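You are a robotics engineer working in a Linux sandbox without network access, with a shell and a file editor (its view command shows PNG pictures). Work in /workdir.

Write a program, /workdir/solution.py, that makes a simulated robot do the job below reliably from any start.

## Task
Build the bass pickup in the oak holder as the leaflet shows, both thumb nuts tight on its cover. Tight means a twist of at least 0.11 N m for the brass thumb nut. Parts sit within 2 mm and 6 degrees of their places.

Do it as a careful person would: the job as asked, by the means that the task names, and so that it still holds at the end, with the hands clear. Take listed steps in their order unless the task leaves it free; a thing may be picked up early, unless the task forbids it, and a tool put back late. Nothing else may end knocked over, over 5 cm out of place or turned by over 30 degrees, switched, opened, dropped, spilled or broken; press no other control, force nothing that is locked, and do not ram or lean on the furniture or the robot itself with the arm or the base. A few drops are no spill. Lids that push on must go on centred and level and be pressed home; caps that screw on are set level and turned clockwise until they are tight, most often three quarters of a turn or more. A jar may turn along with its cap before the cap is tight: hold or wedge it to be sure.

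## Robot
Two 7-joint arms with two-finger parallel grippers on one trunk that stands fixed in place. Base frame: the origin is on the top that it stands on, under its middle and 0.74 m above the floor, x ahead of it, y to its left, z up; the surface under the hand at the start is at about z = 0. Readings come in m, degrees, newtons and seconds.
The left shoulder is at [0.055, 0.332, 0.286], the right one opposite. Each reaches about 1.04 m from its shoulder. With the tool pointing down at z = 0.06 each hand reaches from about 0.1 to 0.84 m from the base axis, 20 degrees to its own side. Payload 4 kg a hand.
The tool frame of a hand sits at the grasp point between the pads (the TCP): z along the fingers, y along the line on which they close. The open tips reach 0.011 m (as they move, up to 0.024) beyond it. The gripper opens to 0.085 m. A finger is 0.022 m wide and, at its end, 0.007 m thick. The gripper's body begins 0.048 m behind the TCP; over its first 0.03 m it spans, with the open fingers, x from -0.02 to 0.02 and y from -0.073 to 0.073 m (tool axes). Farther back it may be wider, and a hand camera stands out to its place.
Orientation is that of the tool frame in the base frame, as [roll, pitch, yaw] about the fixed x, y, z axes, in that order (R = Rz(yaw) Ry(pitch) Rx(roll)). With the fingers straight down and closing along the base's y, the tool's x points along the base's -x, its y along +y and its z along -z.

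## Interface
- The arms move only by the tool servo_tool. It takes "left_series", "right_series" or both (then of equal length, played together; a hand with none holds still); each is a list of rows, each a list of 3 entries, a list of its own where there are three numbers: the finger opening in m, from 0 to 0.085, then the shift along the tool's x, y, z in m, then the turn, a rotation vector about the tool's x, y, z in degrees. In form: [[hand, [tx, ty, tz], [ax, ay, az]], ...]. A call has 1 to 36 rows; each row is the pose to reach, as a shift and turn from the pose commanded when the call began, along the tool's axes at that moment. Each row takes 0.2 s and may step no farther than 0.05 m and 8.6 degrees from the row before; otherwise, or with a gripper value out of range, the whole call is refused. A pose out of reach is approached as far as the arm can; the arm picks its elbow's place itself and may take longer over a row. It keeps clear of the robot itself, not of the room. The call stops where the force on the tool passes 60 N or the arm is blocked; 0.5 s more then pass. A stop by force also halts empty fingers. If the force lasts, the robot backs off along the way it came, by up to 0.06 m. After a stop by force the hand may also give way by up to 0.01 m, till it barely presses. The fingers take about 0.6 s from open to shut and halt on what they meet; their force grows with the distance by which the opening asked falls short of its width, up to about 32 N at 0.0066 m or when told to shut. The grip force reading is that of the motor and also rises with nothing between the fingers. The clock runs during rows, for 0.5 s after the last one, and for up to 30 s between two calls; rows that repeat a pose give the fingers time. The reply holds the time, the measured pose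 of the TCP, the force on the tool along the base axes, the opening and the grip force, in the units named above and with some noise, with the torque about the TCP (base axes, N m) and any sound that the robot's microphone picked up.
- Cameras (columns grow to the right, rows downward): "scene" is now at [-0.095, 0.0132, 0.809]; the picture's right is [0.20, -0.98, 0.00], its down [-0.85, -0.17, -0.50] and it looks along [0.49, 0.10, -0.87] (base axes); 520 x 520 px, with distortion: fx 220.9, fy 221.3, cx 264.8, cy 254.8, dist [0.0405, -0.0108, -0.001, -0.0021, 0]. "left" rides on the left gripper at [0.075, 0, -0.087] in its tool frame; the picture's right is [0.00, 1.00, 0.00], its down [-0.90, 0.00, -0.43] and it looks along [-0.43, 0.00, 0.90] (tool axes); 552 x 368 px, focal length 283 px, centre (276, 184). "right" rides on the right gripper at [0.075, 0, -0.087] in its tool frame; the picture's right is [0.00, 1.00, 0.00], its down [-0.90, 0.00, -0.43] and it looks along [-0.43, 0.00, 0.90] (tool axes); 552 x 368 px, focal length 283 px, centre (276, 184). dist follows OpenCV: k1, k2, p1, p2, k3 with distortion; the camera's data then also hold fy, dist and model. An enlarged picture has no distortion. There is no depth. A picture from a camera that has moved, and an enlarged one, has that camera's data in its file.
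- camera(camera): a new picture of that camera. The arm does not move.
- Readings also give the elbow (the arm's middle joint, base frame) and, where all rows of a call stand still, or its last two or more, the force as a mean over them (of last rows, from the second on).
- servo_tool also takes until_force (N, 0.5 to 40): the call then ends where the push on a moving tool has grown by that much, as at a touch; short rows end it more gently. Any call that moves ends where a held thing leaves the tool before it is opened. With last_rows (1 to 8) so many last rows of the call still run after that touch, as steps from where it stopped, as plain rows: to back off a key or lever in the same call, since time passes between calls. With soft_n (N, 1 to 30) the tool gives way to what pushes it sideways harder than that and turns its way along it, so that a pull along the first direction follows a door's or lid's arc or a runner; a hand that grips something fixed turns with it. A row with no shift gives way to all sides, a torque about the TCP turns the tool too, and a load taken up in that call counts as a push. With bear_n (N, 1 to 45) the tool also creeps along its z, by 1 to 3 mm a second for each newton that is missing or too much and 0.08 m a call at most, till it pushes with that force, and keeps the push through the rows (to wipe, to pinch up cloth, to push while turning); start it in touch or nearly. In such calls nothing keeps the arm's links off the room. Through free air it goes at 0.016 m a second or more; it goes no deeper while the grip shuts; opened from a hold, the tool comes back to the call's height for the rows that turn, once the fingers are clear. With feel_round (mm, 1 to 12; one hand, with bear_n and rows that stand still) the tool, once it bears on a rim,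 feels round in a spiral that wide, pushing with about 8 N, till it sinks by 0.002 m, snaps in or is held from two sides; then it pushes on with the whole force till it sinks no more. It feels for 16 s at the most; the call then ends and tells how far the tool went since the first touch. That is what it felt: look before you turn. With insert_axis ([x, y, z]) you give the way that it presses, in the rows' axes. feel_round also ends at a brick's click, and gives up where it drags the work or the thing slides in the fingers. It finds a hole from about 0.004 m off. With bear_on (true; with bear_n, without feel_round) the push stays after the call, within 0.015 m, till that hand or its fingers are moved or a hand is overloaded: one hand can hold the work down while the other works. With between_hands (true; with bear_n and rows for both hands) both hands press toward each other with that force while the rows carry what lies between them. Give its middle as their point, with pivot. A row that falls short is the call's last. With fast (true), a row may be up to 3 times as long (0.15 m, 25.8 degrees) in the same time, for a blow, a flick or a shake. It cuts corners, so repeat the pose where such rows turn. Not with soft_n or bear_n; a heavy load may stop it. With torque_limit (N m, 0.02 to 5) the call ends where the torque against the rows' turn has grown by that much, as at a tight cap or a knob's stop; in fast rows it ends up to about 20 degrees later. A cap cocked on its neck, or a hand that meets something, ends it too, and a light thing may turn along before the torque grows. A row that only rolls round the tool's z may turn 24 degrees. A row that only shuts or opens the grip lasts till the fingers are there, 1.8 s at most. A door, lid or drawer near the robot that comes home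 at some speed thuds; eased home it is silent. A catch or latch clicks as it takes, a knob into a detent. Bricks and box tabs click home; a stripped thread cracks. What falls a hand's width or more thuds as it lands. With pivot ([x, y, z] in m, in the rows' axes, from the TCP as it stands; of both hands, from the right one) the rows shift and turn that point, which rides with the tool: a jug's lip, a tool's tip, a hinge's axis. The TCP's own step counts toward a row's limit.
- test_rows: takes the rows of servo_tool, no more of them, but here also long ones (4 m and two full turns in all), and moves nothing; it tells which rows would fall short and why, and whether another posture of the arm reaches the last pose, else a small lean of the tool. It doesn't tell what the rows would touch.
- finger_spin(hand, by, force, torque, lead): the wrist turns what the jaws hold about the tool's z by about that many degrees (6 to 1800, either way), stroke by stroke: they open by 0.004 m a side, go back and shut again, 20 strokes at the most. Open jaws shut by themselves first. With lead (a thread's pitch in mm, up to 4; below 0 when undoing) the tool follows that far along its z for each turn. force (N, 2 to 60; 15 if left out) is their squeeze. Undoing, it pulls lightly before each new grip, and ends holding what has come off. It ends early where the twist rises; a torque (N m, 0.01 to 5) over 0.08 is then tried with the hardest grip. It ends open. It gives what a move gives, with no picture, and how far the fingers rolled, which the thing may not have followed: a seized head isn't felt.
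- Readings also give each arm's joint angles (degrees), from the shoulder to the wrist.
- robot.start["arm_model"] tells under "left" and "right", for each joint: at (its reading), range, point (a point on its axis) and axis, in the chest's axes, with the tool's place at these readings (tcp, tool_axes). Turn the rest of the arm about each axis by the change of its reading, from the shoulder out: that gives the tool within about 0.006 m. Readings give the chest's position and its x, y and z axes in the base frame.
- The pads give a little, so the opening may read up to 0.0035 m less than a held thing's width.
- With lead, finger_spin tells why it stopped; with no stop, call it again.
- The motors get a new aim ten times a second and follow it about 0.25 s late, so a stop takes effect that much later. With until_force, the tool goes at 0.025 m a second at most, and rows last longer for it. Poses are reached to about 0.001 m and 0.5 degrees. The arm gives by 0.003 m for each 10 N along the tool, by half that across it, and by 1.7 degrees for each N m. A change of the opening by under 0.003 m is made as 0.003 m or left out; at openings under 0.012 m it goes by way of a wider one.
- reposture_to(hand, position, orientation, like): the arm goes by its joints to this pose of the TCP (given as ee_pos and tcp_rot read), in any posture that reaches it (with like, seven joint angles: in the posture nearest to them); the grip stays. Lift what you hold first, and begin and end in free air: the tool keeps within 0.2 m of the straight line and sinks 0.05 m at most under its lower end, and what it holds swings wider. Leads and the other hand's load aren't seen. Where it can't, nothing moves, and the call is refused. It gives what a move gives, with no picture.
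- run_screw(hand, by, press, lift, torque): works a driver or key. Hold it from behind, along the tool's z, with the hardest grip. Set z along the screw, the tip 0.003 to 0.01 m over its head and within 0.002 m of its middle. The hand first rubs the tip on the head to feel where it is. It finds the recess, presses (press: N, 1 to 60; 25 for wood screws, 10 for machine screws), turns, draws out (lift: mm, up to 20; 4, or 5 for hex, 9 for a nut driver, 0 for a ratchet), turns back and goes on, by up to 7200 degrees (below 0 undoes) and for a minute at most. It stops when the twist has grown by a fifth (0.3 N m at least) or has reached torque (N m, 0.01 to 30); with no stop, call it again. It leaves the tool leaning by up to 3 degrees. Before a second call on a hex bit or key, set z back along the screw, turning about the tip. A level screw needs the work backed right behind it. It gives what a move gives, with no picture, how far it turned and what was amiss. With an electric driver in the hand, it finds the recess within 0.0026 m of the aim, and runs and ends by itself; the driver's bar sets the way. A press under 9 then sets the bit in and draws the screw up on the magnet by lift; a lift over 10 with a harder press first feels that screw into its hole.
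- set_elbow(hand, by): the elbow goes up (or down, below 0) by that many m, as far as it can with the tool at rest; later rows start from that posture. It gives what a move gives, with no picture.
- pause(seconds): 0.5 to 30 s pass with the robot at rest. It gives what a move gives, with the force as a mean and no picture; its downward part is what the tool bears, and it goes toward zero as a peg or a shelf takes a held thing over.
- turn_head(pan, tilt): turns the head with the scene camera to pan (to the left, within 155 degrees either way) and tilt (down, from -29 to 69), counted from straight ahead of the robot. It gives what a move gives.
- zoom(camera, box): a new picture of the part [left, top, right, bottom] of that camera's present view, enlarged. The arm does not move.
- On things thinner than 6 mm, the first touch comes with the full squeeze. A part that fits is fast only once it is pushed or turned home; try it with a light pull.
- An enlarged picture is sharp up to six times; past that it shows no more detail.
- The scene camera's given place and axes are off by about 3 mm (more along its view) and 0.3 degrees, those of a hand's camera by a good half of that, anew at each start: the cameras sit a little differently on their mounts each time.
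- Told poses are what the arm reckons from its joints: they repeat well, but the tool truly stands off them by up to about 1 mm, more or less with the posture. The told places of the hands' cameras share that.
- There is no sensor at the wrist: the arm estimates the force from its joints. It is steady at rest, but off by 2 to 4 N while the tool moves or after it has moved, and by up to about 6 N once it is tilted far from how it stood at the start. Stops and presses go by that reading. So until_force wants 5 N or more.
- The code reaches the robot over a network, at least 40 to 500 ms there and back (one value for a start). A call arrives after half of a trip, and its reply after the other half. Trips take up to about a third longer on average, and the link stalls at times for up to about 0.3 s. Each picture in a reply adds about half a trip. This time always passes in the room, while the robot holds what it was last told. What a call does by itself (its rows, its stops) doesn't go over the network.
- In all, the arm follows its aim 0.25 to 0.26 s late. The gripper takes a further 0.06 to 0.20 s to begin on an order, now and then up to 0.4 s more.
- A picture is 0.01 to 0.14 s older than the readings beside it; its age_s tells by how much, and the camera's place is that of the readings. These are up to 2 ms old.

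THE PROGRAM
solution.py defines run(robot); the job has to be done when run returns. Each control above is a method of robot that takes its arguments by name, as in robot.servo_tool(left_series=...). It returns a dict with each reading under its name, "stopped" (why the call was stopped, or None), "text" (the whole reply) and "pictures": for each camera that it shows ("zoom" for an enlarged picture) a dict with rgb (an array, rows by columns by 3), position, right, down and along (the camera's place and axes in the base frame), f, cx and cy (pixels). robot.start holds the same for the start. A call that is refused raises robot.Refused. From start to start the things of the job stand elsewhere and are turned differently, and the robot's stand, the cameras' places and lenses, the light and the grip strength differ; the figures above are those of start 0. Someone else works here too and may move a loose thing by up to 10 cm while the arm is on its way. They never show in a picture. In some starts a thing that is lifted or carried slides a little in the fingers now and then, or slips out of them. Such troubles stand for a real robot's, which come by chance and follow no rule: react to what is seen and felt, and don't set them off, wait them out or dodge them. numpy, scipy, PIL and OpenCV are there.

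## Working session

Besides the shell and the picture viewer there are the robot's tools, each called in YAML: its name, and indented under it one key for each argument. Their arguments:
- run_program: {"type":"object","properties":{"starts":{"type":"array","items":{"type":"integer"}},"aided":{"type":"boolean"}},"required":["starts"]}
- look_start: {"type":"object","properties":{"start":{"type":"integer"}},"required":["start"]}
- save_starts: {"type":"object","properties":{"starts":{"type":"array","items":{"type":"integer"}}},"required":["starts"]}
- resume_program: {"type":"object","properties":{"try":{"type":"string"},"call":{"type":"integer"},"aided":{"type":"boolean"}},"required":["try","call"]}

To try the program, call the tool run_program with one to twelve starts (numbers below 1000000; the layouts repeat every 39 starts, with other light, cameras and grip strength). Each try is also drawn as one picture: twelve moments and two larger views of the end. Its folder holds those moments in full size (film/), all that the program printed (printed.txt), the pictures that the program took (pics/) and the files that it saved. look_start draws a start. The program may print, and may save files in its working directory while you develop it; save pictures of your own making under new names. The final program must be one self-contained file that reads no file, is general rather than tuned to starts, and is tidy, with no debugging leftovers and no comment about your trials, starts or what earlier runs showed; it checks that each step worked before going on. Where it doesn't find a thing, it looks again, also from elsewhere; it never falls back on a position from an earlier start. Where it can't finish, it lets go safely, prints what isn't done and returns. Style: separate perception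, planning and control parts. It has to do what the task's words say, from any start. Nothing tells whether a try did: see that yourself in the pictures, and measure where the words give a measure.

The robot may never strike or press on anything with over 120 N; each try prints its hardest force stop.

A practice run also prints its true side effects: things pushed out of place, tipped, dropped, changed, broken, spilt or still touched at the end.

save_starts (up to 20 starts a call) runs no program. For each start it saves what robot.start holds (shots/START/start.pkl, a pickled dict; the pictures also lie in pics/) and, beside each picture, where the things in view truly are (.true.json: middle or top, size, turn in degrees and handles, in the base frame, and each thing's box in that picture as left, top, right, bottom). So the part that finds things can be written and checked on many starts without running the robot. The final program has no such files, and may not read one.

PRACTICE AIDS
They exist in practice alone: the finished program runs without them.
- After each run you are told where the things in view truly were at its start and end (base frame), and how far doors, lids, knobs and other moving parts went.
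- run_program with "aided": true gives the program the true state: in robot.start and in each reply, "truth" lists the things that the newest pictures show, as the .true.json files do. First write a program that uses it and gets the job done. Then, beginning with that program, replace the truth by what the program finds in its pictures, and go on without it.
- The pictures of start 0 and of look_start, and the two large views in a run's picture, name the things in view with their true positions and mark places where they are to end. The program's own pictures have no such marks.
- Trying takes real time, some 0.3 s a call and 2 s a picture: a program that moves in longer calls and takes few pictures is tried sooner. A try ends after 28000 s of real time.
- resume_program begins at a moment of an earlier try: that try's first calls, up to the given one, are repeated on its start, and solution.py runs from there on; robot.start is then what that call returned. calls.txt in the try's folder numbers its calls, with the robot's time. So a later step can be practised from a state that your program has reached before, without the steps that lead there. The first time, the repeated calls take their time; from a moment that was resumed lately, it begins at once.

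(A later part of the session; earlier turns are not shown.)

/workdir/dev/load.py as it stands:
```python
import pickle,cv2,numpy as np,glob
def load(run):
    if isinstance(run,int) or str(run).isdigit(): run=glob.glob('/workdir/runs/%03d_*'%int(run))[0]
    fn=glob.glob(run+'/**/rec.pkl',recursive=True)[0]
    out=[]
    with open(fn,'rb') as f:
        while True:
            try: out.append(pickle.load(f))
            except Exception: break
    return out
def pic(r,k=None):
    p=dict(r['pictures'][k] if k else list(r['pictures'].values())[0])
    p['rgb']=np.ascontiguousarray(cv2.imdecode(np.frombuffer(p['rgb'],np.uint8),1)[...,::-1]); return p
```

```bash
cd /workdir; cat src/41_planner.py
```

```text
# ======================================================================================
# Planning: grasps, places and viewpoints
# ======================================================================================

CLUTTER_TOP = 60.0  # nothing in the work area is taller than this
HOVER = 72.0  # the height of the lowest point of the hand and its load between moves
GRIP_HEIGHT = {PLATE: 0.8, MAGNET: 3.0, COIL: 7.5, POLE: 9.0, COVER: 9.0, NUT: 4.0}  # fingertips over the underside
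CARRY_WEIGHTS = np.array([1, 1, 1, 1, 0.7, 0.7, 0.3])  # how much each joint counts in the length of a carry
NUT_GRIP = Thing(NUT, shift(z=finger_reach(NUT.width) + GRIP_HEIGHT[NUT]) @ DOWN)
STROKE = 140.0  # how far the hand rolls at a time on a nut; a longer stroke would swing the elbow out
RELEASE = 4.0  # how much wider than a part the fingers open to let it go


@dataclass
class Move:
    """A tool pose to which an arm comes straight down, from the posture q, with its fingers so far apart."""
    tool: np.ndarray
    gap: float
    cost: float
    held: Thing = None  # the part in the tool frame, when the fingers are shut
    laden: bool = False  # whether the hand comes with the part or for it
    hover: float = HOVER
    stroke: np.ndarray = None  # the shift by which the shut fingers then draw a part over the bench
    arm: Arm = None
    q: np.ndarray = None


def wrapped(gap, held=None):
    """The balls round the hand and what it holds."""
    if held is None:
        return hand_balls(gap)
    corners = held.corners()
    return np.vstack([hand_balls(gap), np.c_[np.vstack([corners, (corners[:4] + corners[4:]) / 2]), np.zeros(12)]])


def lowest(tool, balls):
    return (apply(tool, balls[:, :3])[:, 2] - balls[:, 3]).min()


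def hand_room(tools, gaps, solids, heights=(0, 6, 14, 26, 44)):
    """The least distance between the hand and the solids on the way down to each of the tool poses."""
    tools, gaps = np.array(tools), np.broadcast_to(gaps, len(tools))
    near = [solids[i] for i in np.flatnonzero(distances(tools[:, :3, 3], solids).min(0) < 230)]
    room = np.full(len(tools), 99.0)
    for gap in np.unique(gaps) if near else ():
        balls, chosen = hand_balls(gap), tools[gaps == gap]
        centres = balls[:, :3] @ chosen[:, :3, :3].swapaxes(1, 2) + chosen[:, None, :3, 3]
        room[gaps == gap] = np.min([(distances(centres + [0, 0, height], near).min(2) - 1.1 * balls[:, 3]).min(1)
                                    for height in heights], 0)
    return room


def grasp_pose(thing, tip, tilt, skew=0.0):
    """The tool pose that has the fingertips at a point, and the thing as it is held once the pads have squared it up.
    They close along its y axis, unless it is on its edge."""
    azimuth = heading(thing.pose) if thing.on_edge else heading(thing.pose @ turn(z=90)) - 90
    square = shift(*tip) @ turn(z=azimuth) @ DOWN
    to_tool = turn(y=tilt) @ shift(z=-finger_reach(thing.breadth))
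    held = thing.moved(inverse(square @ to_tool))
    if thing.shape is POLE and held.pose[2, 2] > 0:  # either end may be its top
        held.pose = held.pose @ shift(z=thing.shape.height) @ turn(y=180)
    return square @ turn(z=skew) @ to_tool, held


def lying_grasps(thing, awkward):
    """Grasps of a round thing on its side. The hand leans so far toward its top that it can then stand the thing up,
    with the pads and the camera just clear of the bench. The awkward ones only get it out of a tight place."""
    shape = thing.shape
    level_spin = np.degrees(np.arctan2(thing.pose[2, 1], thing.pose[2, 0]))
    ways = [(0, offset, -1.5) for offset in about(8, 4)] if awkward else []
    for tilt in (0, -25, 25) if awkward else (52, -38):
        sine, cosine = abs(turn(y=tilt)[0, [2, 0]])
        offset = 0 if awkward else np.sign(tilt) * (shape.height / 2 + 0.3 - 11 * cosine)
        ways.append((tilt, offset, 0.7 + 11 * sine - shape.width / 2))
    for spin, (tilt, offset, height) in itertools.product((0, 180), ways):
        frame = thing.pose @ turn(z=level_spin + spin)
        tip = thing.middle + offset * np.cross(frame[:3, 1], (0, 0, 1)) + [0, 0, height]
        tool, held = grasp_pose(Thing(shape, frame), tip, tilt)
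        if awkward or held.pose[2, 2] < 0:
            yield awkward * (abs(offset) / 4 + height + 4), shape.width, tool, held


def standing_grasps(thing, awkward):
    """Grasps of a thing on its underside or its edge. The awkward ones take a round thing with the edges of the pads,
    and a long one with the pads at an angle to its sides. One on its head is taken so that it can be laid on its side."""
    shape = thing.shape
    tall = shape.width if thing.on_edge else shape.height
    if shape.round:
        ways = itertools.product(range(0, 360, 15), (-6, 6) if awkward else [0], [0])
    else:
        ways = itertools.product((0, 180), about(0.38 * min(shape.length, 104), 13 if awkward else 8),
                                 (-40, -20, 20, 40) if awkward else [0])
    tilts = [-42] if thing.upside_down and not awkward else [0, -10, 10, -20, 20, -30, 30, -42, 42]
    for (spin, offset, skew), tilt in itertools.product(ways, tilts):
        frame = thing.pose @ turn(z=spin)
        height = max(GRIP_HEIGHT[shape], 0.6 + 11 * np.sin(np.radians(abs(tilt)))) - tall / 2
        tip = thing.middle + offset * frame[:3, 0] + [0, 0, height]
        span = thing.breadth / np.cos(np.radians(skew)) + 22 * np.tan(np.radians(abs(skew)))
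        yield abs(tilt) / 5 + abs(offset) / 8 + abs(skew) / 5, span, *grasp_pose(Thing(shape, frame), tip, tilt, skew)


class Planner:
    def __init__(self, arms):
        self.arms = arms
        self.bench = None

    def other(self, arm):
        return self.arms[1 - self.arms.index(arm)]

    def fixtures(self, arm):
        if self.bench:
            return self.bench.fixtures
        centres, radii = arm.balls(arm.q, hand_balls(arm.gap))  # the bench has not been seen yet
        left = max(440, (centres[:, 1] + radii).max() + 10)
        return HEAD_POST + ROOM + [layer(100), block((-FAR, FAR), (left, FAR), (-FAR, FAR))] + [
            block((x, FAR), (-FAR, FAR), (-FAR, top)) for x, top in ((130, 210), (470, 290), (640, FAR))]

    def route(self, arm, q, held):
        """Postures that take an arm to q with what it holds, or None. At work, the other arm is always at rest."""
        other = self.other(arm)
        balls = wrapped(held.breadth, held) if held else wrapped(WIDE_OPEN)
        solids = self.fixtures(arm) + [layer(CLUTTER_TOP)]
        return Space(arm, balls, solids, other, REST if self.bench else other.q, bool(held)).route(arm.q, q)

    def low_space(self, arm, gap):
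        """The space of an arm whose fingers are down among the parts."""
        balls = hand_balls(gap)
        return Space(arm, balls[balls[:, 3] > 12], self.bench.fixtures + [layer(0)], self.other(arm), REST)

    def postures(self, arm, move):
        """The postures from which an arm can make a move, and their costs. The other arm is taken to be at rest."""
        above = raised(move.tool, max(0, move.hover - lowest(move.tool, wrapped(min(move.gap, 30), move.held))))
        present, reached = arm.kinematics.converge(arm.q[None], above)
        q = np.vstack([arm.kinematics.postures(above), present[reached & (abs(present - arm.q).max() < 20)]])
        if len(q):
            balls = wrapped(move.held.breadth, move.held) if move.laden else wrapped(WIDE_OPEN)
            q = q[Space(arm, balls, self.bench.fixtures + [layer(CLUTTER_TOP - 8)], self.other(arm), REST).clearance(q) > 0]
        if not len(q):
            return q, np.zeros(0)
        _, room, slack = self.low_space(arm, move.gap).descents(q, above, move.tool)
        costs = (move.cost + np.maximum(0, 25 - room) / 5 + np.maximum(0, 20 - slack) / 5
                 + np.maximum(0, 10 - abs(q[:, [1, 5]])).sum(1) / 8)
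        able = (room > 0) & (slack > JOINT_SLACK)
        return q[able], costs[able]

    def options(self, arm, moves, onward=None):
        """The moves that the arm can make, each in its best posture, the more promising ones first.
        With onward, a function that gives the postures and costs of the move to follow, these count too."""
        for move in sorted(moves, key=lambda move: move.cost + angle_between(arm.tool, move.tool) / 90):
            later, later_costs = onward(move) if onward else (arm.q[None], np.zeros(1))
            q, costs = self.postures(arm, move) if len(later) else ([], None)
            if len(q):
                carry = norm((q[:, None] - later) * CARRY_WEIGHTS)
                if onward or move.laden:
                    costs = costs + np.where(carry < 150, carry / 45 + later_costs, np.inf).min(1)
                costs = costs + norm(q - arm.q) / 90
                if costs.min() < np.inf:
                    yield replace(move, cost=costs.min(), arm=arm, q=q[costs.argmin()])

    def best(self, arm, moves, onward=None):
        """The cheapest of the first few moves that the arm can make."""
        options = sorted(itertools.islice(self.options(arm, moves, onward), 4), key=lambda move: move.cost)
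        return next((move for move in options if self.route(arm, move.q, move.held if move.laden else None)), None)

    def grasps(self, thing, awkward=False):
        """The grasps of a loose thing that leave room for the hand."""
        lying = thing.shape.round and thing.lean > 37
        costs, spans, tools, helds = zip(*(lying_grasps if lying else standing_grasps)(thing, awkward))
        others = solids_of(other for other in self.bench.things if other is not thing) + self.bench.fixtures
        shut = hand_room(tools, thing.breadth, others, [0])
        gaps = np.minimum(np.add.outer([16, 9, 5], spans), WIDE_OPEN)
        rooms = np.array([np.minimum(shut, hand_room(tools, gap, others + thing.solids)) for gap in gaps])
        penalties = np.where(rooms > 0.3, np.maximum(0, 4 - rooms) * 1.5 + [[0], [1], [3]], np.inf)
        troubles = self.bench.troubles(thing)  # after a grasp has failed, others get their chance
        penalties += 3 * min(troubles, 3) * np.random.default_rng(troubles).random(len(tools))
        return [Move(tools[i], gaps[k, i], costs[i] + penalties[k, i], helds[i])
                for i, k in enumerate(penalties.argmin(0)) if penalties[k, i] < np.inf]

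    def release_height(self, tool, seat):
        """How far above this tool pose the fingers have to stay to be clear of the pickup."""
        heights = np.arange(0, 16, 0.5)
        solids = solids_of(self.bench.built)
        room = hand_room([raised(tool, height) for height in heights], seat.shape.width + 1, solids, [0])
        return heights[room < -0.5].max(initial=-0.5) + 0.5

    def placings(self, held, seat, spare=0.0):
        """The moves that bring a part, as it is held, to its seat. With spare, they allow for its sliding a little."""
        lean = np.degrees(np.arccos(np.clip(-held.pose[2, 2], -1, 1)))
        if held.shape is not seat.shape or lean > 24 or abs(held.pose[1, 2]) > 0.08:
            return []
        if seat.shape is NUT and (lean > 5 or abs(held.middle[0]) > 2.5):
            return []
        tools = [self.bench.target(seat) @ turn(z=spin) @ inverse(held.pose) for spin in (0, 180)]
        others = solids_of(self.bench.loose + [self.bench.pole_block])
        return [Move(tool, seat.shape.width + RELEASE, lean / 4, held, True) for tool in tools
                if self.release_height(tool, seat) <= seat.drop * (1 - spare)
                and hand_room([tool], seat.shape.width + RELEASE, others)[0] > 0]

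    def seating(self, held, seat, tool):
        """Of the two tool poses that bring a held part to its seat, the one nearer to that given."""
        tools = [self.bench.target(seat) @ turn(z=spin) @ inverse(held.pose) for spin in (0, 180)]
        return min(tools, key=lambda other: angle_between(tool, other))

    def screwing(self, seat, arms):
        """A move that brings open fingers round the nut at a seat, at the middle of a stroke.
        A rolling hand takes the arm toward its smallest joint angles, so it starts from those."""
        nut = self.bench.target(seat)
        moves = [Move(nut @ turn(z=spin) @ inverse(NUT_GRIP.pose), NUT.width + 10, 0) for spin in range(0, 360, 20)]
        options = [replace(move, cost=cost + norm(q) / 10 + 6 * change, arm=arm, q=q) for change, arm in enumerate(arms)
                   for move in moves for q, cost in zip(*self.postures(arm, move))]
        for margin, move in itertools.product((10, 0), sorted(options, key=lambda move: move.cost)):
            if all(self.can_go_on(move, move.tool @ turn(z=side * STROKE / 2), margin) for side in SIDES):
                return move
        return None

    def can_go_on(self, move, end, margin=0.0):
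        """Whether the arm can take the tool from the end of a move straight on to another pose."""
        q = move.arm.kinematics.converge(move.q[None], move.tool, 5)[0]
        _, room, slack = self.low_space(move.arm, move.gap).descents(q, move.tool, end)
        return room[0] > margin and slack[0] > JOINT_SLACK

    def onward(self, arm, seat):
        """A function that gives, for a grasp, the postures in which the arm easily seats the part, and their costs."""
        known = {}

        def postures(grasp):
            key = (grasp.held.pose.round() + 0.0).tobytes()
            if key not in known:
                found = [self.postures(arm, move) for move in self.placings(grasp.held, seat, spare=0.15)]
                q, costs = (np.concatenate(part) for part in zip((np.zeros((0, 7)), []), *found))
                known[key] = q[costs < 7.5], costs[costs < 7.5]
            return known[key]
        return postures

    def choose(self, things, arms, seat=None, awkward=False):
        """The best grasp of any of the things, and that thing; with a seat, one that takes it straight there."""
        grasps = [(thing, self.grasps(thing, awkward)) for thing in things if arms and not self.burden(thing)
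                  and (not seat or thing.shape is seat.shape and not (thing.askew or thing.on_edge))]
        grasps.sort(key=lambda pair: (min((move.cost for move in pair[1]), default=0) // 2, apart(pair[0].pose, self.bench.frame)))
        choices = []
        for change, arm in enumerate(arms):
            onward = seat and self.onward(arm, seat)
            for thing, moves in grasps:
                move = self.best(arm, moves, onward)
                if move and move.cost < 6:
                    return thing, move
                choices += [(move.cost + 3 * change, thing, move)] if move else []
        return min(choices, key=lambda choice: choice[0])[1:] if choices else None

    def builders(self, arms):
        """The arms that reach the holder with ease."""
        return [arm for arm in arms if 265 < norm(self.bench.frame[:2, 3] - arm.kinematics.shoulder[:2]) < 650]

    def fetching(self, things, seat, arms):
        """The thing to go for next and the move: a grasp that takes it straight to its seat if there is one,
        else any grasp, else a stroke that draws it into the open. That also gets its turn where grasps keep failing."""
        builders = self.builders(arms)
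        stubborn = [thing for thing in things if self.bench.troubles(thing) % 4 == 3]
        return (self.dragging(stubborn, arms) or self.choose(things, arms, seat) or self.choose(things, builders)
                or self.choose(things, [arm for arm in arms if arm not in builders])
                or self.choose(things, arms, awkward=True) or self.dragging(things, arms) or (None, None))

    def adapted(self, move, before, thing):
        """The move that was planned for a thing, if that is nearly where it was thought to be and the hand nearly fits."""
        tool = shift(*(thing.middle - before.middle)[:2]) @ move.tool
        others = solids_of(other for other in self.bench.things if other is not thing)
        near = distances(thing.outline(), before.solids).min(1).max() < 3
        return replace(move, tool=tool) if near and hand_room([tool], move.gap, others)[0] > -1.5 else None

    def strokes(self, thing):
        """Shifts that bring a thing into more open ground without running it into anything fixed, the best first."""
        bench = self.bench
        fixed = solids_of(bench.built + [bench.pole_block]) + bench.fixtures + ARM_FEET
        loose = solids_of(other for other in bench.loose if other is not thing) + [layer(-FAR / 2)]
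        outline, rolls = thing.outline(), thing.shape.round and thing.lean > 45

        def ease(stroke):
            path = outline + np.linspace(0, stroke, 7)[:, None]
            room = distances(path, fixed).min((1, 2))
            if room[1:].min() < np.clip(room[0] - 1, -0.3, 2) or not bench.within(thing.middle + stroke[None])[0]:
                return -np.inf
            middle = thing.middle + stroke + [0, 0, 50]
            return (min(distances(middle, bench.fixtures).min(), 120) + min(distances(middle, ARM_FEET).min(), 220)
                    + 4 * min(room[-1], 20) + 3 * min(distances(path[1:], loose).min(), 5)
                    - max(norm(middle - bench.frame[:3, 3]), 200) / 2 - rolls * abs(np.cross(stroke, thing.pose[:3, 2])[2]))

        strokes = [turn(z=angle)[:3, 0] * length for angle in range(0, 360, 20) for length in (35, 70)]
        eases = np.array([ease(stroke) for stroke in strokes])
        return [strokes[k] for k in np.argsort(-eases) if eases[k] > ease(np.zeros(3))]

    def presses(self, thing, others):
        """Moves that set the lowest edge of the shut fingertips on the top of a thing."""
        top = max(solid.corners()[:, 2].max() for solid in thing.solids if min(solid.half[:2]) > 3)
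        tips = grid((-11, 11), (-7, 7), [finger_reach(0)])
        leans = [(0, 0), *itertools.product((20, 35, 48), (0, 90, 180, 270))]
        moves = []
        for offset, azimuth, (tilt, spin) in itertools.product(about(0.42 * thing.shape.length, 18), range(0, 360, 15), leans):
            tool = shift(*(thing.middle + offset * thing.pose[:3, 0])[:2], top) @ turn(z=azimuth) @ DOWN @ turn(y=tilt) @ turn(z=spin)
            heights = apply(tool, tips)[:, 2]
            edge = tips[heights < heights.min() + 0.1].mean(0)
            moves.append(Move(tool @ shift(*-edge), 0, (abs(offset) + tilt + spin % 180 / 3) / 10))
        tools = [move.tool for move in moves]
        return list(itertools.compress(moves, (hand_room(tools, 0, others) > 0) & (hand_room(tools, 0, thing.solids, [2]) > 0)))

    def dragging(self, things, arms):
        """A thing, and a move that presses on its top and draws it into the open."""
        for thing in itertools.filterfalse(self.burden, things):
            others = solids_of(other for other in self.bench.things if other is not thing) + self.bench.fixtures
            presses = self.presses(thing, others)
            moves = sorted((move for arm in arms for move in itertools.islice(self.options(arm, presses), 20)), key=lambda move: move.cost)
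            for stroke, move in itertools.product(self.strokes(thing), moves):
                end = shift(*stroke) @ move.tool
                if self.can_go_on(move, end) and hand_room([end], 0, others) > 0:
                    return thing, replace(move, stroke=stroke)
        return None

    def burden(self, thing):
        """The loose things that rest on this one."""
        return [other for other in self.bench.loose if other is not thing and other.corners()[:, 2].min() > thing.pose[2, 3] + 2.5
                and distances(other.middle * [1, 1, 0] + [0, 0, thing.pose[2, 3] + 2], thing.solids).min() < 1]

    def neighbours(self, thing):
        """The loose things that may be in the way of taking this one, nearest first."""
        gaps = {other: distances(other.corners(), thing.solids).min() for other in self.bench.loose if other is not thing}
        return self.burden(thing) or sorted((other for other in gaps if gaps[other] < 35), key=gaps.get)

    def free_spots(self, arm):
        """Spots on the bench that have room for the held part, well apart, the handiest first."""
        bench, reach = self.bench, arm.held.shape.length / 2
        spots = bench.cells[bench.doubt < 0.3] * [1, 1, 0]
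        room = distances(spots + [0, 0, 2], solids_of(bench.things)).min(1) - reach
        open_air = distances(spots + [0, 0, 50], bench.fixtures).min(1)
        spans = np.array([norm(spots[:, :2] - a.kinematics.shoulder[:2]) for a in self.arms])
        builders = [[a in self.builders(self.arms)] for a in self.arms]
        handy = (builders & (spans > 280) & (spans < 660)).any(0) & (spans > 200).all(0)
        costs = (norm(spots - arm.tool[:3, 3]) / 150 + np.maximum(0, 40 - room) / 5 + np.maximum(0, 130 - open_air) / 12
                 + 20 * ~handy + np.maximum(0, abs(spans[self.arms.index(arm)] - 480) - 170) / 25)
        costs += 10 * (norm(spots[:, None] - np.reshape(bench.failures, (-1, 3))) < 60).sum(1)
        costs[(room < 4) | (open_air < reach + 15)] = np.inf
        while np.isfinite(costs).any():
            spot = spots[costs.argmin()]
            yield spot
            costs[norm(spots - spot) < 45] = np.inf

    def leavings(self, arm, spot, attitude):
        """The moves that leave the held part on a spot and in an attitude, turned about the vertical in any way."""
        held, gap = arm.held, arm.held.breadth + 12
        tools = [shift(*spot) @ turn(z=spin) @ attitude @ inverse(held.pose) for spin in range(0, 360, 30)]
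        tools = [raised(tool, max(0, 0.3 - lowest(tool, hand_balls(held.breadth)))) for tool in tools if tool[2, 2] < -0.5]
        rooms = hand_room(tools, gap, solids_of(self.bench.things)) if tools else []
        return [Move(tool, gap, 0, held, True) for tool, room in zip(tools, rooms) if room > 3]

    def setting_down(self, arm):
        """A move that leaves the held part, upright if it can be, where it is easily taken to its seat or stood up."""
        held, spare = arm.held, None
        seat = next((seat for seat in self.bench.seats if seat.pose is None), None)
        seat = seat if seat and seat.shape is held.shape else None
        upright, *others = attitudes(held.shape)
        for attitude in [upright] + [rest @ turn(z=spin) for rest in others for spin in (0, 180)]:
            lying = held.shape.round and attitude is not upright
            for spot in itertools.islice(self.free_spots(arm), 14):
                moves = self.leavings(arm, spot, attitude)
                handy = [move for move in moves if not lying or self.choose([held.moved(move.tool)], self.arms)]
                move = self.best(arm, handy)
                if move and (lying or self.choose([held.moved(move.tool)], self.arms, seat)):
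                    return move
                spare = spare or self.best(arm, moves)
            if spare:
                self.bench.failures.append(held.moved(spare.tool).middle)
                return spare
        return None

    @staticmethod
    def straight_down(arm):
        """The move that leaves the held part right under the hand."""
        tool = raised(arm.aim, -arm.held.moved(arm.aim).bottom)
        return Move(tool, arm.gap + RELEASE + 2, 0, arm=arm, q=arm.q)

    def viewpoint(self, point, distance, arms, azimuths=range(0, 360, 30), slants=(-15, 10, -38, 35)):
        """A move that puts a hand's camera at a distance from a point on the bench, with a clear line of sight."""
        for arm in arms:
            cameras = [(shift(*point) @ turn(z=azimuth) @ DOWN @ turn(y=slant) @ turn(z=90) @ shift(z=-distance), abs(slant + 15) / 12)
                       for azimuth in azimuths for slant in slants]
            moves = [Move(camera @ turn(x=-8) @ inverse(CAMERA_MOUNT), WIDE_OPEN, cost, hover=0) for camera, cost in cameras
                     if distances(np.linspace(camera[:3, 3], point, 12)[:-1], self.bench.fixtures).min() > 5]
            chosen = self.best(arm, moves)
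            if chosen:
                return chosen
        return None
```

```bash
cd /workdir; cat src/60_job.py; cat dev/drops.py; cat dev/build.sh
```

```text
# ======================================================================================
# The job
# ======================================================================================

TIGHT = 0.15  # newton metres from which a nut counts as tight; the task asks for 0.11 at least
FIRM = 0.22  # newton metres for the last stroke on a nut; a weak grip slides before that
PITCH = 0.7  # of the studs' thread
STROKES = 36  # twice as many as a nut needs
ATTEMPTS = 80  # steps for each part
PATIENCE = 12  # how often the same setback is borne for one part


class Job:
    def __init__(self, robot):
        self.rig = Rig(robot)
        self.planner = Planner(self.rig.arms)
        self.arm = self.rig.arms[0]  # the one at work; the other waits at rest
        self.bench = None
        self.tight = set()  # the seats of the nuts that were felt to be tight
        self.unseen = None  # where a part has left the hand and has not been looked at since

    @property
    def arms(self):
        return [self.arm, self.planner.other(self.arm)]

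    # Getting about

    def check_grip(self):
        arm = self.arm
        if arm.held and not arm.grips(arm.held):
            lost, arm.held = arm.held.moved(arm.tool), None
            self.unseen = lost.middle * [1, 1, 0] + [0, 0, 20]
            raise Setback(f'the {lost.shape.name} has slipped out of the fingers')

    def rise(self):
        """Takes the hand straight up out of the clutter; an empty one then opens wide, to clear its view."""
        arm = self.arm
        missing = HOVER - lowest(arm.aim, wrapped(min(arm.gap, 30), arm.held))
        if missing > 5:
            self.rig.move(arm, raised(arm.aim, missing), stride=10)
        self.check_grip()
        if not arm.held and arm.asked_gap < WIDE_OPEN:
            self.rig.set_fingers(arm, WIDE_OPEN)

    def travel(self, arm, q):
        if arm is not self.arm:
            self.travel(self.arm, REST)
            self.arm = arm
        for _ in range(4):
            if abs(arm.q - q).max() < 1:
                return
            for posture in self.planner.route(arm, q, arm.held) or ():
                self.rig.hop(arm, posture)
                self.check_grip()
                if abs(arm.q - posture).max() > 12:
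                    break
            else:
                if norm(arm.tool[:3, 3] - arm.kinematics.forward(q)[:3, 3]) < 5:
                    return
        raise Setback(f'the {arm.name} arm has no way to its next place')

    def over(self, move):
        """Whether the arm is near enough to the top of a move to go on without changing its posture."""
        return move.arm is self.arm and abs(move.q - self.arm.q).max() < 25 and apart(
            self.arm.tool, move.tool) < 15 and angle_between(self.arm.tool, move.tool) < 8

    def line_up(self, move):
        self.rig.move(self.arm, raised(move.tool, self.arm.aim[2, 3] - move.tool[2, 3]), stride=8)

    # Looking

    def get_ready(self):
        """Takes both arms out of the way and finds how their cameras sit."""
        for arm in self.rig.arms[::-1]:
            self.arm = arm
            self.travel(arm, REST)
            self.rig.set_fingers(arm, WIDE_OPEN)
            for _ in range(3):
                camera, support = locate_camera(self.rig.finger_view(arm), arm.gap)
                if support > SURE:
                    arm.camera = camera
                    break
            else:
                raise Setback(f'the {arm.name} camera does not show the fingers')

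    def find_holder(self):
        for ys in ((-100, 750), (-100, 350), (100, 550), (300, 750), (-500, 0), (-750, -300)):
            seen = find(self.rig.overlook(grid((150, 470), ys)), HOLDER, lambda points: abs(points[:, 0] - 330) < 220)
            for holder in sorted(seen, key=lambda thing: -thing.support):
                holder = settle(self.rig.overlook(holder.corners(30)), holder, 6, 3)
                if holder.support > SURE:
                    return holder
        raise Setback('the holder is not to be seen')

    def survey(self):
        """Maps the work place from the head, then puts the map right by close looks."""
        bench = self.bench = self.planner.bench = Bench(self.find_holder())
        hidden = [thing for thing in (bench.leaflet, bench.pole_block) if not locate(self.rig.overlook(thing.corners(50)), thing)]
        for x, y, _ in grid((-200, 0, 200), (-240, 0, 240)):
            bench.observe(self.rig.overlook(apply(bench.axes, grid((x - 135, x + 135), (y - 150, y + 150), (0, 20)))))
        if not any(bench.register(self.look_at(bench.frame[:3, 3], distance), reach=16) for distance in (250, 210, 300)):
            raise Setback('the holder cannot be measured')
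        bench.follow()
        for thing in hidden:
            with contextlib.suppress(Setback):
                locate(self.look_from(thing.middle, 280, thing.corners(50)), thing)

    def look_from(self, point, distance, points, **directions):
        move = self.planner.viewpoint(point, distance, self.arms, **directions)
        if not move:
            raise Setback('a place is out of sight of the hands')
        self.travel(move.arm, move.q)
        return self.rig.look(self.arm, points)

    def look_at(self, point, distance=250):
        return self.look_from(point, distance, point + grid((-110, 110), (-110, 110)))

    def search(self, seat):
        """The loose parts for a seat that have given the least trouble. If none is known, or only such as
        have given much, the hand looks for others, in the likeliest places first."""
        bench = self.bench
        for looks in range(7):
            things = [thing for thing in bench.loose if thing.shape is seat.shape]
            least = min(map(bench.troubles, things), default=None)
            if things and (least < 3 or looks > 1):
                return [thing for thing in things if bench.troubles(thing) == least]
            with contextlib.suppress(Setback):
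                bench.observe(self.look_at(bench.likeliest()))
        self.unseen = bench.target(seat)[:3, 3]  # it may be in its seat after all
        raise Setback(f'no {seat.shape.name} is to be found')

    # Handling

    def next_part(self, seat):
        """The part to go for, and the move if it has one; it may be a neighbour that is in the way."""
        planner, things = self.planner, self.bench.strays or self.search(seat)
        thing, move = planner.fetching(things, seat, self.arms)
        if not move:
            thing, move = planner.fetching([other for thing in things for other in planner.neighbours(thing)], None, self.arms)
        return thing or random.choice(things), move

    def approach(self, thing, move, seat):
        """Goes to a part, and gives the move for it once a close look has borne it out."""
        for visit in range(3):
            if not move:
                break
            before = replace(thing)
            self.travel(move.arm, move.q)
            self.bench.observe(self.rig.look(self.arm, thing.corners(35)))
            if thing not in self.bench.loose:
                raise Setback(f'the {thing.shape.name} has gone from its place')
            adapted, move = self.planner.adapted(move, before, thing), self.planner.fetching([thing], seat, self.arms)[1]
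            if move and self.over(move):
                return move
            if adapted and (visit or not move):
                return adapted
        raise Setback(f'the {thing.shape.name} cannot be got at')

    def pick(self, thing, move):
        arm, rig = self.arm, self.rig
        arm.asked_gap = move.gap
        self.line_up(move)
        if rig.lower(arm, move.tool) < 2:
            rig.set_fingers(arm, 0)
            if arm.grips(move.held):
                self.bench.loose.remove(thing)
                arm.held = move.held
                return self.rise()
            rig.set_fingers(arm, max(move.gap, arm.gap + RELEASE))
        raise Setback(f'the fingers did not get hold of the {thing.shape.name}')

    def drag(self, thing, move):
        """Draws a part over the bench with the shut fingertips on its top."""
        arm, rig = self.arm, self.rig
        self.bench.failures.append(thing.middle)
        arm.asked_gap = 0.0
        self.line_up(move)
        self.unseen = thing.middle + move.stroke / 2
        depth = 4 + thing.askew * (thing.corners()[:, 2].max() - thing.middle[2])
        if rig.lower(arm, raised(move.tool, -depth), force=8, stride=3) < depth + 3:
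            rig.move(arm, raised(arm.aim, -2))
            rig.move(arm, shift(*move.stroke) @ arm.aim, stride=4, until_force=30)
            thing.pose = shift(*(arm.tool - move.tool)[:2, 3]) @ thing.pose

    def fetch(self, seat):
        """Picks up a part, or draws it into the open; if that fails, its place is looked at afresh."""
        thing, move = self.next_part(seat)
        try:
            move = self.approach(thing, move, seat)
            (self.pick if move.stroke is None else self.drag)(thing, move)
        except Setback:
            self.bench.forget(thing)
            self.unseen = thing.middle
            raise

    def let_go(self, gap):
        self.rig.set_fingers(self.arm, gap)
        thing, self.arm.held = self.arm.held.moved(self.arm.tool), None
        return thing

    def topple(self, thing):
        """Pushes a part that stands on its edge between the open fingers over onto its underside."""
        arm, tall = self.arm, thing.shape.width
        self.unseen = thing.middle
        self.rig.move(arm, raised(arm.aim, tall - 3 - lowest(arm.aim, hand_balls(arm.gap))), stride=5)
        self.rig.move(arm, shift(*-(6 + 0.6 * tall) * thing.pose[:3, 2]) @ arm.aim, stride=3, until_force=15)

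    def set_down(self):
        """Leaves the held part on a free spot, to be taken afresh."""
        arm, bench = self.arm, self.bench
        move = self.planner.setting_down(arm) or self.planner.straight_down(arm)
        self.travel(arm, move.q)
        height = self.rig.lower(arm, raised(move.tool, -2))
        self.check_grip()
        if height > 7:
            bench.doubt[norm(bench.cells - arm.held.moved(move.tool).middle) < 50] = 1
            raise Setback(f'the spot for the {arm.held.shape.name} is taken')
        thing = self.let_go(move.gap)
        if thing.on_edge:
            return self.topple(thing)
        bench.loose.append(thing.moved(shift(z=-thing.bottom)))

    def aim(self, seat):
        """Measures the held part and the pickup in one picture; tells whether the part showed as it should."""
        arm, bench = self.arm, self.bench
        view = self.rig.look(arm, np.vstack([Thing(seat.shape, bench.target(seat)).corners(25), arm.held.moved(arm.tool).corners(5)]))
        arm.held = measure_held(view, arm.tool, arm.held)
        blockers = arm.held.moved(arm.tool).solids
        view.usable &= view.beside(blockers)
        if bench.register(view, blockers) and seat.host.host:
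            bench.remeasure(view, seat.host)
        return arm.held.support > 0.25

    def bring(self, seat):
        """Takes the held part to above its seat; gives the move into it, or None if this grip has none."""
        arm = self.arm
        for visit in range(4):
            move = self.planner.best(arm, self.planner.placings(arm.held, seat))
            if not move or visit and self.over(move):
                return move
            self.travel(arm, move.q)
            if not self.aim(seat):
                break
        return None

    def insert(self, seat, move):
        """Lowers the held part into its seat, gently; tells whether it went all the way."""
        arm, rig, planner = self.arm, self.rig, self.planner
        self.line_up(move)
        for nudge in ((0, 0), (0, 0), (1, 0), (-1, 0), (0, 0.7), (0, -0.7), (2, 0), (-2, 0)):
            rig.lower(arm, raised(planner.seating(arm.held, seat, arm.tool), seat.entry + 4), stride=8)
            self.check_grip()
            if not self.aim(seat) or not planner.placings(arm.held, seat):
                break
            goal = planner.seating(arm.held, seat, arm.tool) @ shift(*nudge)
            rig.move(arm, rig.trimmed(arm, raised(goal, seat.entry + 3)))
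            stop = planner.release_height(goal, seat)
            for _ in range(2):
                height = stop - 1 + rig.lower(arm, rig.trimmed(arm, raised(goal, stop - 1)), force=6, stride=1)
                self.check_grip()
                if height < stop + seat.slack:
                    return True
                if height > seat.entry - 2:
                    break
            rig.move(arm, raised(arm.aim, max(3, seat.entry + 4 - height)), stride=3)
        return False

    def tighten(self, seat, loosen=0):
        """Screws down the nut on a stud, after some strokes the other way, until it is tight in two strokes running."""
        move = self.planner.screwing(seat, self.arms)
        if not move:
            raise Setback(f'the {seat.name} cannot be got at')
        self.travel(move.arm, move.q)
        arm, rig, bench = self.arm, self.rig, self.bench
        bench.register(rig.look(arm, Thing(NUT, bench.target(seat)).corners(25)))
        self.unseen = bench.target(seat)[:3, 3]
        move.tool[:3, 3] = self.planner.seating(NUT_GRIP, seat, move.tool)[:3, 3]
        arm.asked_gap, stops = move.gap, 0
        self.line_up(move)
        if rig.lower(arm, move.tool) > 3:
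            raise Setback(f'the fingers did not get round the {seat.name}')
        for stroke in [-STROKE] * loosen + [STROKE] * STROKES:
            rig.move(arm, move.tool @ turn(z=-stroke / 2))
            stop = rig.spin(arm, stroke, TIGHT if stops < 2 else FIRM, PITCH)
            if stops == 2:
                return self.tight.add(seat)
            if arm.gap < NUT.width or 'nothing' in stop or 'blocked' in stop:
                break
            stops = stops + 1 if stroke > 0 and 'torque asked' in stop else 0
        raise Setback(f'the {seat.name} did not get tight')

    def place(self, seat):
        """Puts the held part into its seat, or sets it down where it is easier to take or out of the way."""
        move = self.bring(seat)
        if not move:
            return self.set_down()
        self.unseen = self.bench.target(seat)[:3, 3]
        if not self.insert(seat, move):
            self.rise()
            return self.set_down()
        self.let_go(move.gap)
        if seat.shape is NUT:
            self.rise()
            self.tighten(seat)

    def confirm(self, seat):
        """A part counts as seated only once it is seen to be. A long one needs a view from the side for that."""
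        bench = self.bench
        part = Thing(seat.shape, bench.target(seat))
        for swerve in (None, 20) if seat.shape.round else (0, 25):
            if swerve is None:
                view = self.rig.look(self.arm, part.corners(25))
            else:
                azimuths = heading(bench.frame) + swerve + np.array([90, -90])
                view = self.look_from(part.middle, 190, part.corners(15), azimuths=azimuths, slants=(-38, 35, -28))
            bench.register(view, part.solids)
            seen, seated = bench.inspect(view, seat)
            if seated:
                return bench.accept(view, seat)
        seat.pose = None
        if seat.shape is NUT and seen.support > SURE:
            self.tight.discard(seat)
            seat.pose = inverse(bench.frame) @ seen.pose
        elif seat in self.tight:
            bench.accept(view, seat)
        elif seen.support > SURE and not seat.shape.round and possible(seen, bench.built):
            bench.loose.append(seen)

    def review(self, seat):
        """Looks where a part has left the hand: it may be in its seat, on the pickup or on the bench."""
        bench, point = self.bench, self.unseen
        if norm(point - bench.target(seat)[:3, 3]) < 70:
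            self.confirm(seat)
        self.unseen = None
        if seat.pose is None:
            bench.suspect(point)
            bench.observe(self.look_at(point, 210))

    def attempt(self, seat):
        self.rise()
        if self.arm.held:
            self.place(seat)
        elif self.unseen is not None:
            self.review(seat)
        elif seat.pose is None:
            self.fetch(seat)
        else:
            self.tighten(seat, loosen=2)

    def done(self, seat):
        return self.unseen is None and seat.pose is not None and (seat.shape is not NUT or seat in self.tight)

    def build(self):
        for seat in self.bench.seats[1:]:
            setbacks = Counter()
            for _ in range(ATTEMPTS):
                try:
                    self.attempt(seat)
                except Setback as setback:
                    setbacks[str(setback)] += 1
                if self.done(seat) or PATIENCE in setbacks.values():
                    break
            if not self.done(seat):
                trouble = max(setbacks, key=setbacks.get, default='it does not sit right')
                raise Setback(f'the {seat.name} could not be put in: {trouble}')

    def finish(self):
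        """Lets go safely and takes the hand away."""
        arm = self.arm
        with contextlib.suppress(Setback):
            if arm.held:
                self.rise()
                self.set_down()
        with contextlib.suppress(Setback):
            if arm.held:
                move = self.planner.straight_down(arm)
                self.rig.lower(arm, move.tool)
                self.let_go(move.gap)
            if self.bench:
                self.rise()
            self.travel(arm, REST)

    def undone(self):
        seats = self.bench.seats if self.bench else leaflet_steps()
        return [seat.name for seat in seats if seat.pose is None or seat.shape is NUT and seat not in self.tight]


def run(robot):
    job = Job(robot)
    try:
        job.get_ready()
        job.survey()
        job.build()
    except Setback as reason:
        print(f'Giving up: {reason}.')
    job.finish()
    undone = job.undone()
    print(f'Not done: {", ".join(undone)}.' if undone else 'The pickup is built and both thumb nuts are tight.')


# ---- practice only: lets carried parts fall, to exercise the recovery ----
_DROPS = Counter()
_RNG = []
_hop0 = Rig.hop
def _hop(self, arm, q):
    if not _RNG: _RNG.append(random.Random(int(self.lenses['scene']['rgb'].sum())))
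    rng, held = _RNG[0], arm.held
    if held and _DROPS[held.shape] < {POLE: 4, PLATE: 1, COVER: 2}.get(held.shape, 2) and rng.random() < (0.2 if held.shape is POLE else 0.4):
        _DROPS[held.shape] += 1
        _hop0(self, arm, arm.q + min(1, rng.uniform(0.3, 1.15)) * (q - arm.q))
        _log('DROP', _d(held.moved(arm.tool)))
        self.set_fingers(arm, arm.gap + 5)
        return self.set_fingers(arm, 0)
    _hop0(self, arm, q)
Rig.hop = _hop
#!/bin/bash
# build.sh [final | dev | exp]
cd /workdir
case "$1" in
 final) cat src/*.py > solution.py;;
 drops) cat src/*.py dev/trace.py dev/drops.py dev/rec.py > solution.py;;
 exp) cat src/[1-5]*.py dev/exp.py dev/rec.py > solution.py;;
 *) cat src/*.py dev/trace.py dev/rec.py > solution.py;;
esac
python3 -m py_compile solution.py && wc -l solution.py
```

```bash
cd /workdir; for s in 10 30 35 36 31 32 33 34; do echo "== $s"; grep -n "DROP\|SETBACK" runs/024_start$s/log.txt | cut -c1-150 | tail -22 | awk '{k=$0; sub(/^[0-9]+: *[0-9]+ */,"",k); print}' | head -12; done
```

```text
== 10
35:  52  51.7 !! SETBACK far magnet the fingers did not get hold of the magnet
43:  62  56.9 !! SETBACK far magnet the magnet has slipped out of the fingers
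92: 108  73.3 DROP coil@[337.1, 73.4, 79.4] h-89 up1.00 s1.00
93: 110  73.3 !! SETBACK far coil the coil has slipped out of the fingers
103: 119  92.7 !! SETBACK far coil the pole has gone from its place
118: 132 108.0 DROP coil@[391.3, -140.5, 79.6] h-141 up-0.08 s1.00
119: 134 108.0 !! SETBACK far coil the coil has slipped out of the fingers
155: 169 132.8 !! SETBACK near coil no coil is to be found
177: 194 156.8 !! SETBACK near coil no coil is to be found
224: 245 189.5 !! SETBACK near coil no coil is to be found
261: 282 217.7 !! SETBACK near coil no coil is to be found
304: 325 260.1 !! SETBACK near coil no coil is to be found
== 30
76:  85  59.6 DROP coil@[358.9, 98.4, 80.5] h88 up1.00 s1.00
77:  87  59.6 !! SETBACK far coil the coil has slipped out of the fingers
90: 104  73.4 DROP coil@[421.4, 217.4, 79.1] h-46 up1.00 s1.00
91: 106  73.4 !! SETBACK far coil the coil has slipped out of the fingers
129: 142 108.0 !! SETBACK near coil no coil is to be found
151: 171 140.1 !! SETBACK near coil the coil has gone from its place
161: 179 159.6 !! SETBACK near coil the coil has gone from its place
175: 194 177.9 !! SETBACK near coil the coil has slipped out of the fingers
193: 211 206.5 !! SETBACK near coil no coil is to be found
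232: 252 241.2 !! SETBACK near coil no coil is to be found
254: 278 267.7 !! SETBACK near coil no coil is to be found
276: 300 287.4 !! SETBACK near coil no coil is to be found
== 35
56:  72  51.8 DROP magnet@[492.8, 10.5, 90.1] h10 up1.00 s1.00
57:  74  51.8 !! SETBACK near magnet the magnet has slipped out of the fingers
106: 124  65.9 DROP coil@[362.7, 275.3, 76.1] h-28 up1.00 s1.00
107: 126  65.9 !! SETBACK near coil the coil has slipped out of the fingers
113: 131  78.0 !! SETBACK near coil the coil has gone from its place
127: 143 102.0 !! SETBACK near coil the coil has gone from its place
145: 159 134.3 !! SETBACK near coil no coil is to be found
192: 206 193.5 !! SETBACK near coil no coil is to be found
214: 226 215.8 !! SETBACK near coil no coil is to be found
236: 246 236.9 !! SETBACK near coil no coil is to be found
258: 268 259.0 !! SETBACK near coil no coil is to be found
273: 281 265.7 DROP coil@[397.8, -58.0, 84.6] h0 up-0.00 s1.00
== 36
61:  89  50.6 !! SETBACK far magnet the magnet has slipped out of the fingers
70:  99  57.2 DROP magnet@[363.2, 62.3, 75.4] h-91 up1.00 s1.00
71: 101  57.2 !! SETBACK far magnet the magnet has slipped out of the fingers
104: 133  77.4 !! SETBACK near magnet the right arm was stopped on its way
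105: 133  77.4 !! SETBACK near magnet the magnet has slipped out of the fingers
138: 165  91.7 DROP coil@[356.8, 171.5, 84.5] h99 up1.00 s1.00
139: 167  91.7 !! SETBACK far coil the coil has slipped out of the fingers
148: 180 103.1 DROP coil@[359.9, 92.9, 78.6] h91 up1.00 s1.00
149: 182 103.1 !! SETBACK far coil the coil has slipped out of the fingers
161: 195 111.6 !! SETBACK far coil the fingers did not get hold of the coil
197: 231 143.2 !! SETBACK near coil no coil is to be found
217: 250 162.2 !! SETBACK near coil no coil is to be found
== 31
18:  34  34.2 DROP base plate@[292.1, 22.8, 94.1] h87 up1.00 s1.00
19:  36  34.2 !! SETBACK base plate the base plate has slipped out of the fingers
39:  55  67.2 !! SETBACK base plate no base plate is to be found
61:  76 117.4 !! SETBACK base plate no base plate is to be found
83:  96 163.3 !! SETBACK base plate no base plate is to be found
105: 117 201.5 !! SETBACK base plate no base plate is to be found
127: 138 240.9 !! SETBACK base plate no base plate is to be found
149: 158 277.9 !! SETBACK base plate no base plate is to be found
171: 178 330.3 !! SETBACK base plate no base plate is to be found
191: 196 369.1 !! SETBACK base plate no base plate is to be found
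213: 217 412.9 !! SETBACK base plate no base plate is to be found
235: 239 455.8 !! SETBACK base plate no base plate is to be found
== 32
104: 120  85.4 DROP coil@[387.0, 227.9, 76.8] h-50 up1.00 s1.00
105: 122  85.4 !! SETBACK far coil the coil has slipped out of the fingers
189: 201 125.2 !! SETBACK far pole 2 the left arm was stopped on its way
190: 201 125.2 !! SETBACK far pole 2 the pole has slipped out of the fingers
349: 341 164.3 !! SETBACK near pole 4 the pole has gone from its place
366: 359 172.1 !! SETBACK near pole 4 the pole has slipped out of the fingers
394: 387 190.9 DROP pole@[375.0, 335.8, 76.6] h30 up-0.00 s1.00
395: 389 190.9 !! SETBACK near pole 4 the pole has slipped out of the fingers
474: 469 219.2 DROP cover@[356.3, 102.8, 85.7] h-85 up1.00 s1.00
475: 471 219.2 !! SETBACK cover the cover has slipped out of the fingers
491: 489 227.6 !! SETBACK cover no cover is to be found
513: 513 240.5 !! SETBACK cover no cover is to be found
== 33
437: 458 204.4 DROP pole@[358.6, 105.0, 83.3] h-176 up0.84 s1.00
438: 460 204.4 !! SETBACK near pole 5 the pole has slipped out of the fingers
476: 502 211.4 DROP cover@[385.3, 246.1, 85.6] h100 up1.00 s1.00
477: 504 211.4 !! SETBACK cover the cover has slipped out of the fingers
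497: 523 220.2 !! SETBACK cover no cover is to be found
517: 541 232.9 !! SETBACK cover no cover is to be found
542: 567 252.3 !! SETBACK cover the fingers did not get hold of the cover
550: 577 262.1 !! SETBACK cover the fingers did not get hold of the cover
567: 597 279.1 !! SETBACK cover the fingers did not get hold of the cover
587: 619 297.3 !! SETBACK cover the fingers did not get hold of the cover
610: 645 324.9 !! SETBACK cover the fingers did not get hold of the cover
628: 669 334.8 !! SETBACK cover no cover is to be found
== 34
421: 439 160.4 !! SETBACK near pole 5 the pole has slipped out of the fingers
432: 449 164.9 DROP pole@[362.8, 257.7, 76.8] h111 up0.00 s1.00
433: 451 164.9 !! SETBACK near pole 5 the pole has slipped out of the fingers
450: 471 170.8 !! SETBACK near pole 5 the pole has slipped out of the fingers
488: 511 178.6 !! SETBACK cover the left arm was stopped on its way
489: 511 178.6 !! SETBACK cover the cover has slipped out of the fingers
560: 600 185.5 DROP thumb nut@[334.1, -73.5, 78.0] h-73 up1.00 s1.00
561: 602 185.5 !! SETBACK left thumb nut the thumb nut has slipped out of the fingers
570: 612 186.5 DROP thumb nut@[349.2, 12.8, 78.5] h-72 up1.00 s1.00
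571: 614 186.5 !! SETBACK left thumb nut the thumb nut has slipped out of the fingers
587: 630 189.2 !! SETBACK left thumb nut no thumb nut is to be found
609: 649 192.3 !! SETBACK left thumb nut no thumb nut is to be found
```

```bash
cd /workdir; cat dev/lib.py dev/show.py dev/seen.py dev/why.py dev/lg.sh; ls runs/024_start10 | head -20
```

```text
import glob as _g,sys,pickle,time
sys.path.insert(0,'/workdir/dev')
from load import *
for _f in sorted(_g.glob('/workdir/src/*.py')): exec(compile(open(_f).read(),_f,'exec'))
np.set_printoptions(precision=1,suppress=True,linewidth=170)
def arms(st):
    chest=shift(*np.multiply(st['chest position'],1000)); chest[:3,:3]=np.array(st['chest axes']).T
    return {h:Arm(h,st['arm_model'][h],chest) for h in('left','right')}
def tp(r,h):
    T=shift(*np.multiply(r[h+'_ee_pos'],1000));T[:3,:3]=Rotation.from_euler('xyz',r[h+'_tcp_rot'],degrees=True).as_matrix();return T
def draw(view,things,blockers=(),gain=.75,k=1,mask=True):
    im=np.clip((view.rgb/255.)**gain*255,0,255).astype('u1').copy()
    if mask: im[view.usable==0]=(im[view.usable==0]*[.75,.75,1]).astype('u1')
    im=cv2.resize(im,None,fx=k,fy=k,interpolation=cv2.INTER_CUBIC)
    for t in things:
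        e=view.edges(t.shape,t.pose,blockers)
        for u in view.project(apply(t.pose,e[:,0]))*k:
            if abs(u).max()<5000: cv2.circle(im,tuple(((u-.5)*16).astype(int).tolist()),12,(0,255,0),-1,cv2.LINE_AA,4)
        u=view.project(t.middle)*k
        if abs(u).max()<5000: cv2.putText(im,'%s %.2f'%(t.shape.name[-5:],t.support),(int(u[0])+8,int(u[1])-8),0,.4,(255,255,0),1)
    return im
def sheet(fn,ims,cols):
    ims=list(ims);h=max(i.shape[0] for i in ims);w=max(i.shape[1] for i in ims)
    ims=[np.pad(i,((0,h-i.shape[0]),(0,w-i.shape[1]),(0,0))) for i in ims]
    while len(ims)%cols: ims.append(ims[0]*0)
    cv2.imwrite(fn,np.vstack([np.hstack(ims[i:i+cols]) for i in range(0,len(ims),cols)])[...,::-1])
def tw(P): return np.r_[P[:3,3],rotation_vector(P)]
SH={s.name:s for s in list(KIT)+[HOLDER,POLE_BLOCK]}
class Run:
    def __init__(s,name):
        s.L=load(name if '/' in name else 'runs/'+name.replace('_','_start'));s.calls={n:(name,kw,r) for n,name,kw,r,t in s.L if not name.startswith('note')}
        s.states=[(n,kw) for n,name,kw,r,t in s.L if name=='note:state'];s.fits=[(n,kw) for n,name,kw,r,t in s.L if name=='note:fit']
        s.cam={h:a[0] for h,a in s.states[0][1]['blob']['arms'].items()} if s.states else {'left':CAMERA_MOUNT,'right':CAMERA_MOUNT}
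    def reading(s,n):
        while 'left_ee_pos' not in s.calls[n][2]: n-=1
        return s.calls[n][2]
    def view(s,n,mask=True):
        name,kw,r=s.calls[n];p=pic(r);h=kw['camera'];A=arms(s.calls[0][2]);rd=s.reading(n)
        for k,a in A.items(): a.q=np.array(rd[k+'_joint angles']);a.gap=1000*rd[k+'_finger_gap'];a.tool=tp(rd,k)
        if h=='scene': v=View(p,camera_pose(p))
        else: A[h].tool=camera_pose(p)@inverse(CAMERA_MOUNT);v=View(p,A[h].tool@s.cam[h]);v.tool=A[h].tool;v.gap=A[h].gap
        class R: arms=list(A.values())
        return Rig.masked(R,v) if mask else v
    def bench(s,n):
        b=[kw for m,kw in s.states if m<n][-1]['blob'];B=Bench(Thing(HOLDER,b['frame']));B.frame=b['frame']
        for seat,p in zip(B.seats,b['seats']): seat.pose=p
        B.pole_block.pose=b['block'];B.leaflet.pose=b['leaflet'];B.cells=b['cells'];B.doubt=b['doubt'].copy();B.loose=[Thing(SH[a],p,su) for a,p,su in b['loose']];return B
    def truth(s,n,name=''):
        return [(t['name'],np.round(np.array(t['centre'])*1000,1).tolist(),t.get('turn'),t.get('tilt')) for t in s.calls[n][2].get('truth',[]) if name in t['name']]
def crop(im,uv,k=2,w=276,h=184):
    x,y=int(np.clip(uv[0]-w/2,0,im.shape[1]-w)),int(np.clip(uv[1]-h/2,0,im.shape[0]-h));return im[y:y+h,x:x+w]
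exec(open('/workdir/dev/lib.py').read())
# show.py run:call,call ...   draws the noted fits on the pictures
ims=[];k=float(sys.argv[1])
for a in sys.argv[2:]:
    r,ns=a.split(':');R=Run(r)
    for n in map(int,ns.split(',')):
        v=R.view(n);th=[Thing(SH[kw['shape']],kw['pose'],kw['support']) for m,kw in R.fits if m==n and kw['shape'] in SH]
        im=draw(v,th,k=k,gain=.6);cv2.putText(im,f'{r}:{n}',(5,15),0,.5,(255,0,0),1);ims.append(im)
sheet('pics/s0.png',ims,3 if k<1.3 else 2)
exec(open('/workdir/dev/lib.py').read())
# seen.py scale run:call,call ...  : replays observe on those pictures and draws the loose things afterwards, truth in red
ims=[];k=float(sys.argv[1])
for a in sys.argv[2:]:
    r,ns=a.split(':');R=Run(r)
    for n in map(int,ns.split(',')):
        B=R.bench(max(n,R.states[0][0]+1));v=R.view(n);m=v.usable.copy();b4=list(B.loose);B.observe(v);v.usable=m
        im=draw(v,[t for t in B.loose if v.shows(t.middle[None])[0]],k=k,gain=.6);cv2.putText(im,f'{r}:{n}',(5,15),0,.5,(255,0,0),1);ims.append(im)
        for t in R.calls[n][2].get('truth',[]): cv2.circle(im,tuple((v.project(np.array(t['centre'])*1000)*k).clip(-999,9999).astype(int).tolist()),3,(255,0,0),-1)
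        print(r,n,'gone',[(t.shape.name,t.middle.round().tolist()) for t in b4 if t not in B.loose],'new',[(t.shape.name,t.middle.round().tolist(),round(t.lean),round(t.support,2)) for t in B.loose if t not in b4])
sheet('pics/s0.png',ims,3 if k<1.3 else 2)
exec(open('/workdir/dev/lib.py').read())
# why.py shape run:n ...  prints the explanations tried for a shape and draws the best ones
np.set_printoptions(precision=1)
shape=SH[sys.argv[1]];ims=[];_credit=credit
for a in sys.argv[2:]:
    rn,n=a.split(':');n=int(n);R=Run(rn);v=R.view(n);B=R.bench(max(n,R.states[0][0]+1));L=[]
    def credit(view,thing,solids):
        c=_credit(view,thing,solids)
        if thing.shape is shape and thing not in [x[0] for x in L]: L.append((thing,c,distances(thing.outline(),solids_of(solids)+[layer(0)]).min()))
        return c
    if v.shows(Thing(HOLDER,B.frame).corners()).mean()>.2 and R.calls[n][1]['camera']!='scene': B.register(v)
    B.loose=[t for t in B.loose if t.shape is not shape];t0=time.time();B.observe(v)
    L.sort(key=lambda x:-x[1]);print(a,len(L),'%.1fs'%(time.time()-t0),[(t.middle.round().tolist(),round(t.lean),round(t.support,2),round(c,2),round(float(g),1)) for t,c,g in L[:3]])
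    ims.append(draw(v,[t for t,c,g in L[:2]],gain=.6))
sheet('pics/s0.png',ims,3)
#!/bin/bash
# lg.sh run from to
awk -v a=$2 -v b=$3 '$1>=a && $1<=b' /workdir/runs/${1/_/_start}/log.txt | sed 's/\([0-9]\) *[0-9]*\.[0-9] /\1 /; s/, /,/g' | grep -v "gone \[\] new \[\]" | cut -c1-${4:-170}
calls.txt
film
film.png
log.txt
pics
printed.txt
rec.pkl
solution.py
```

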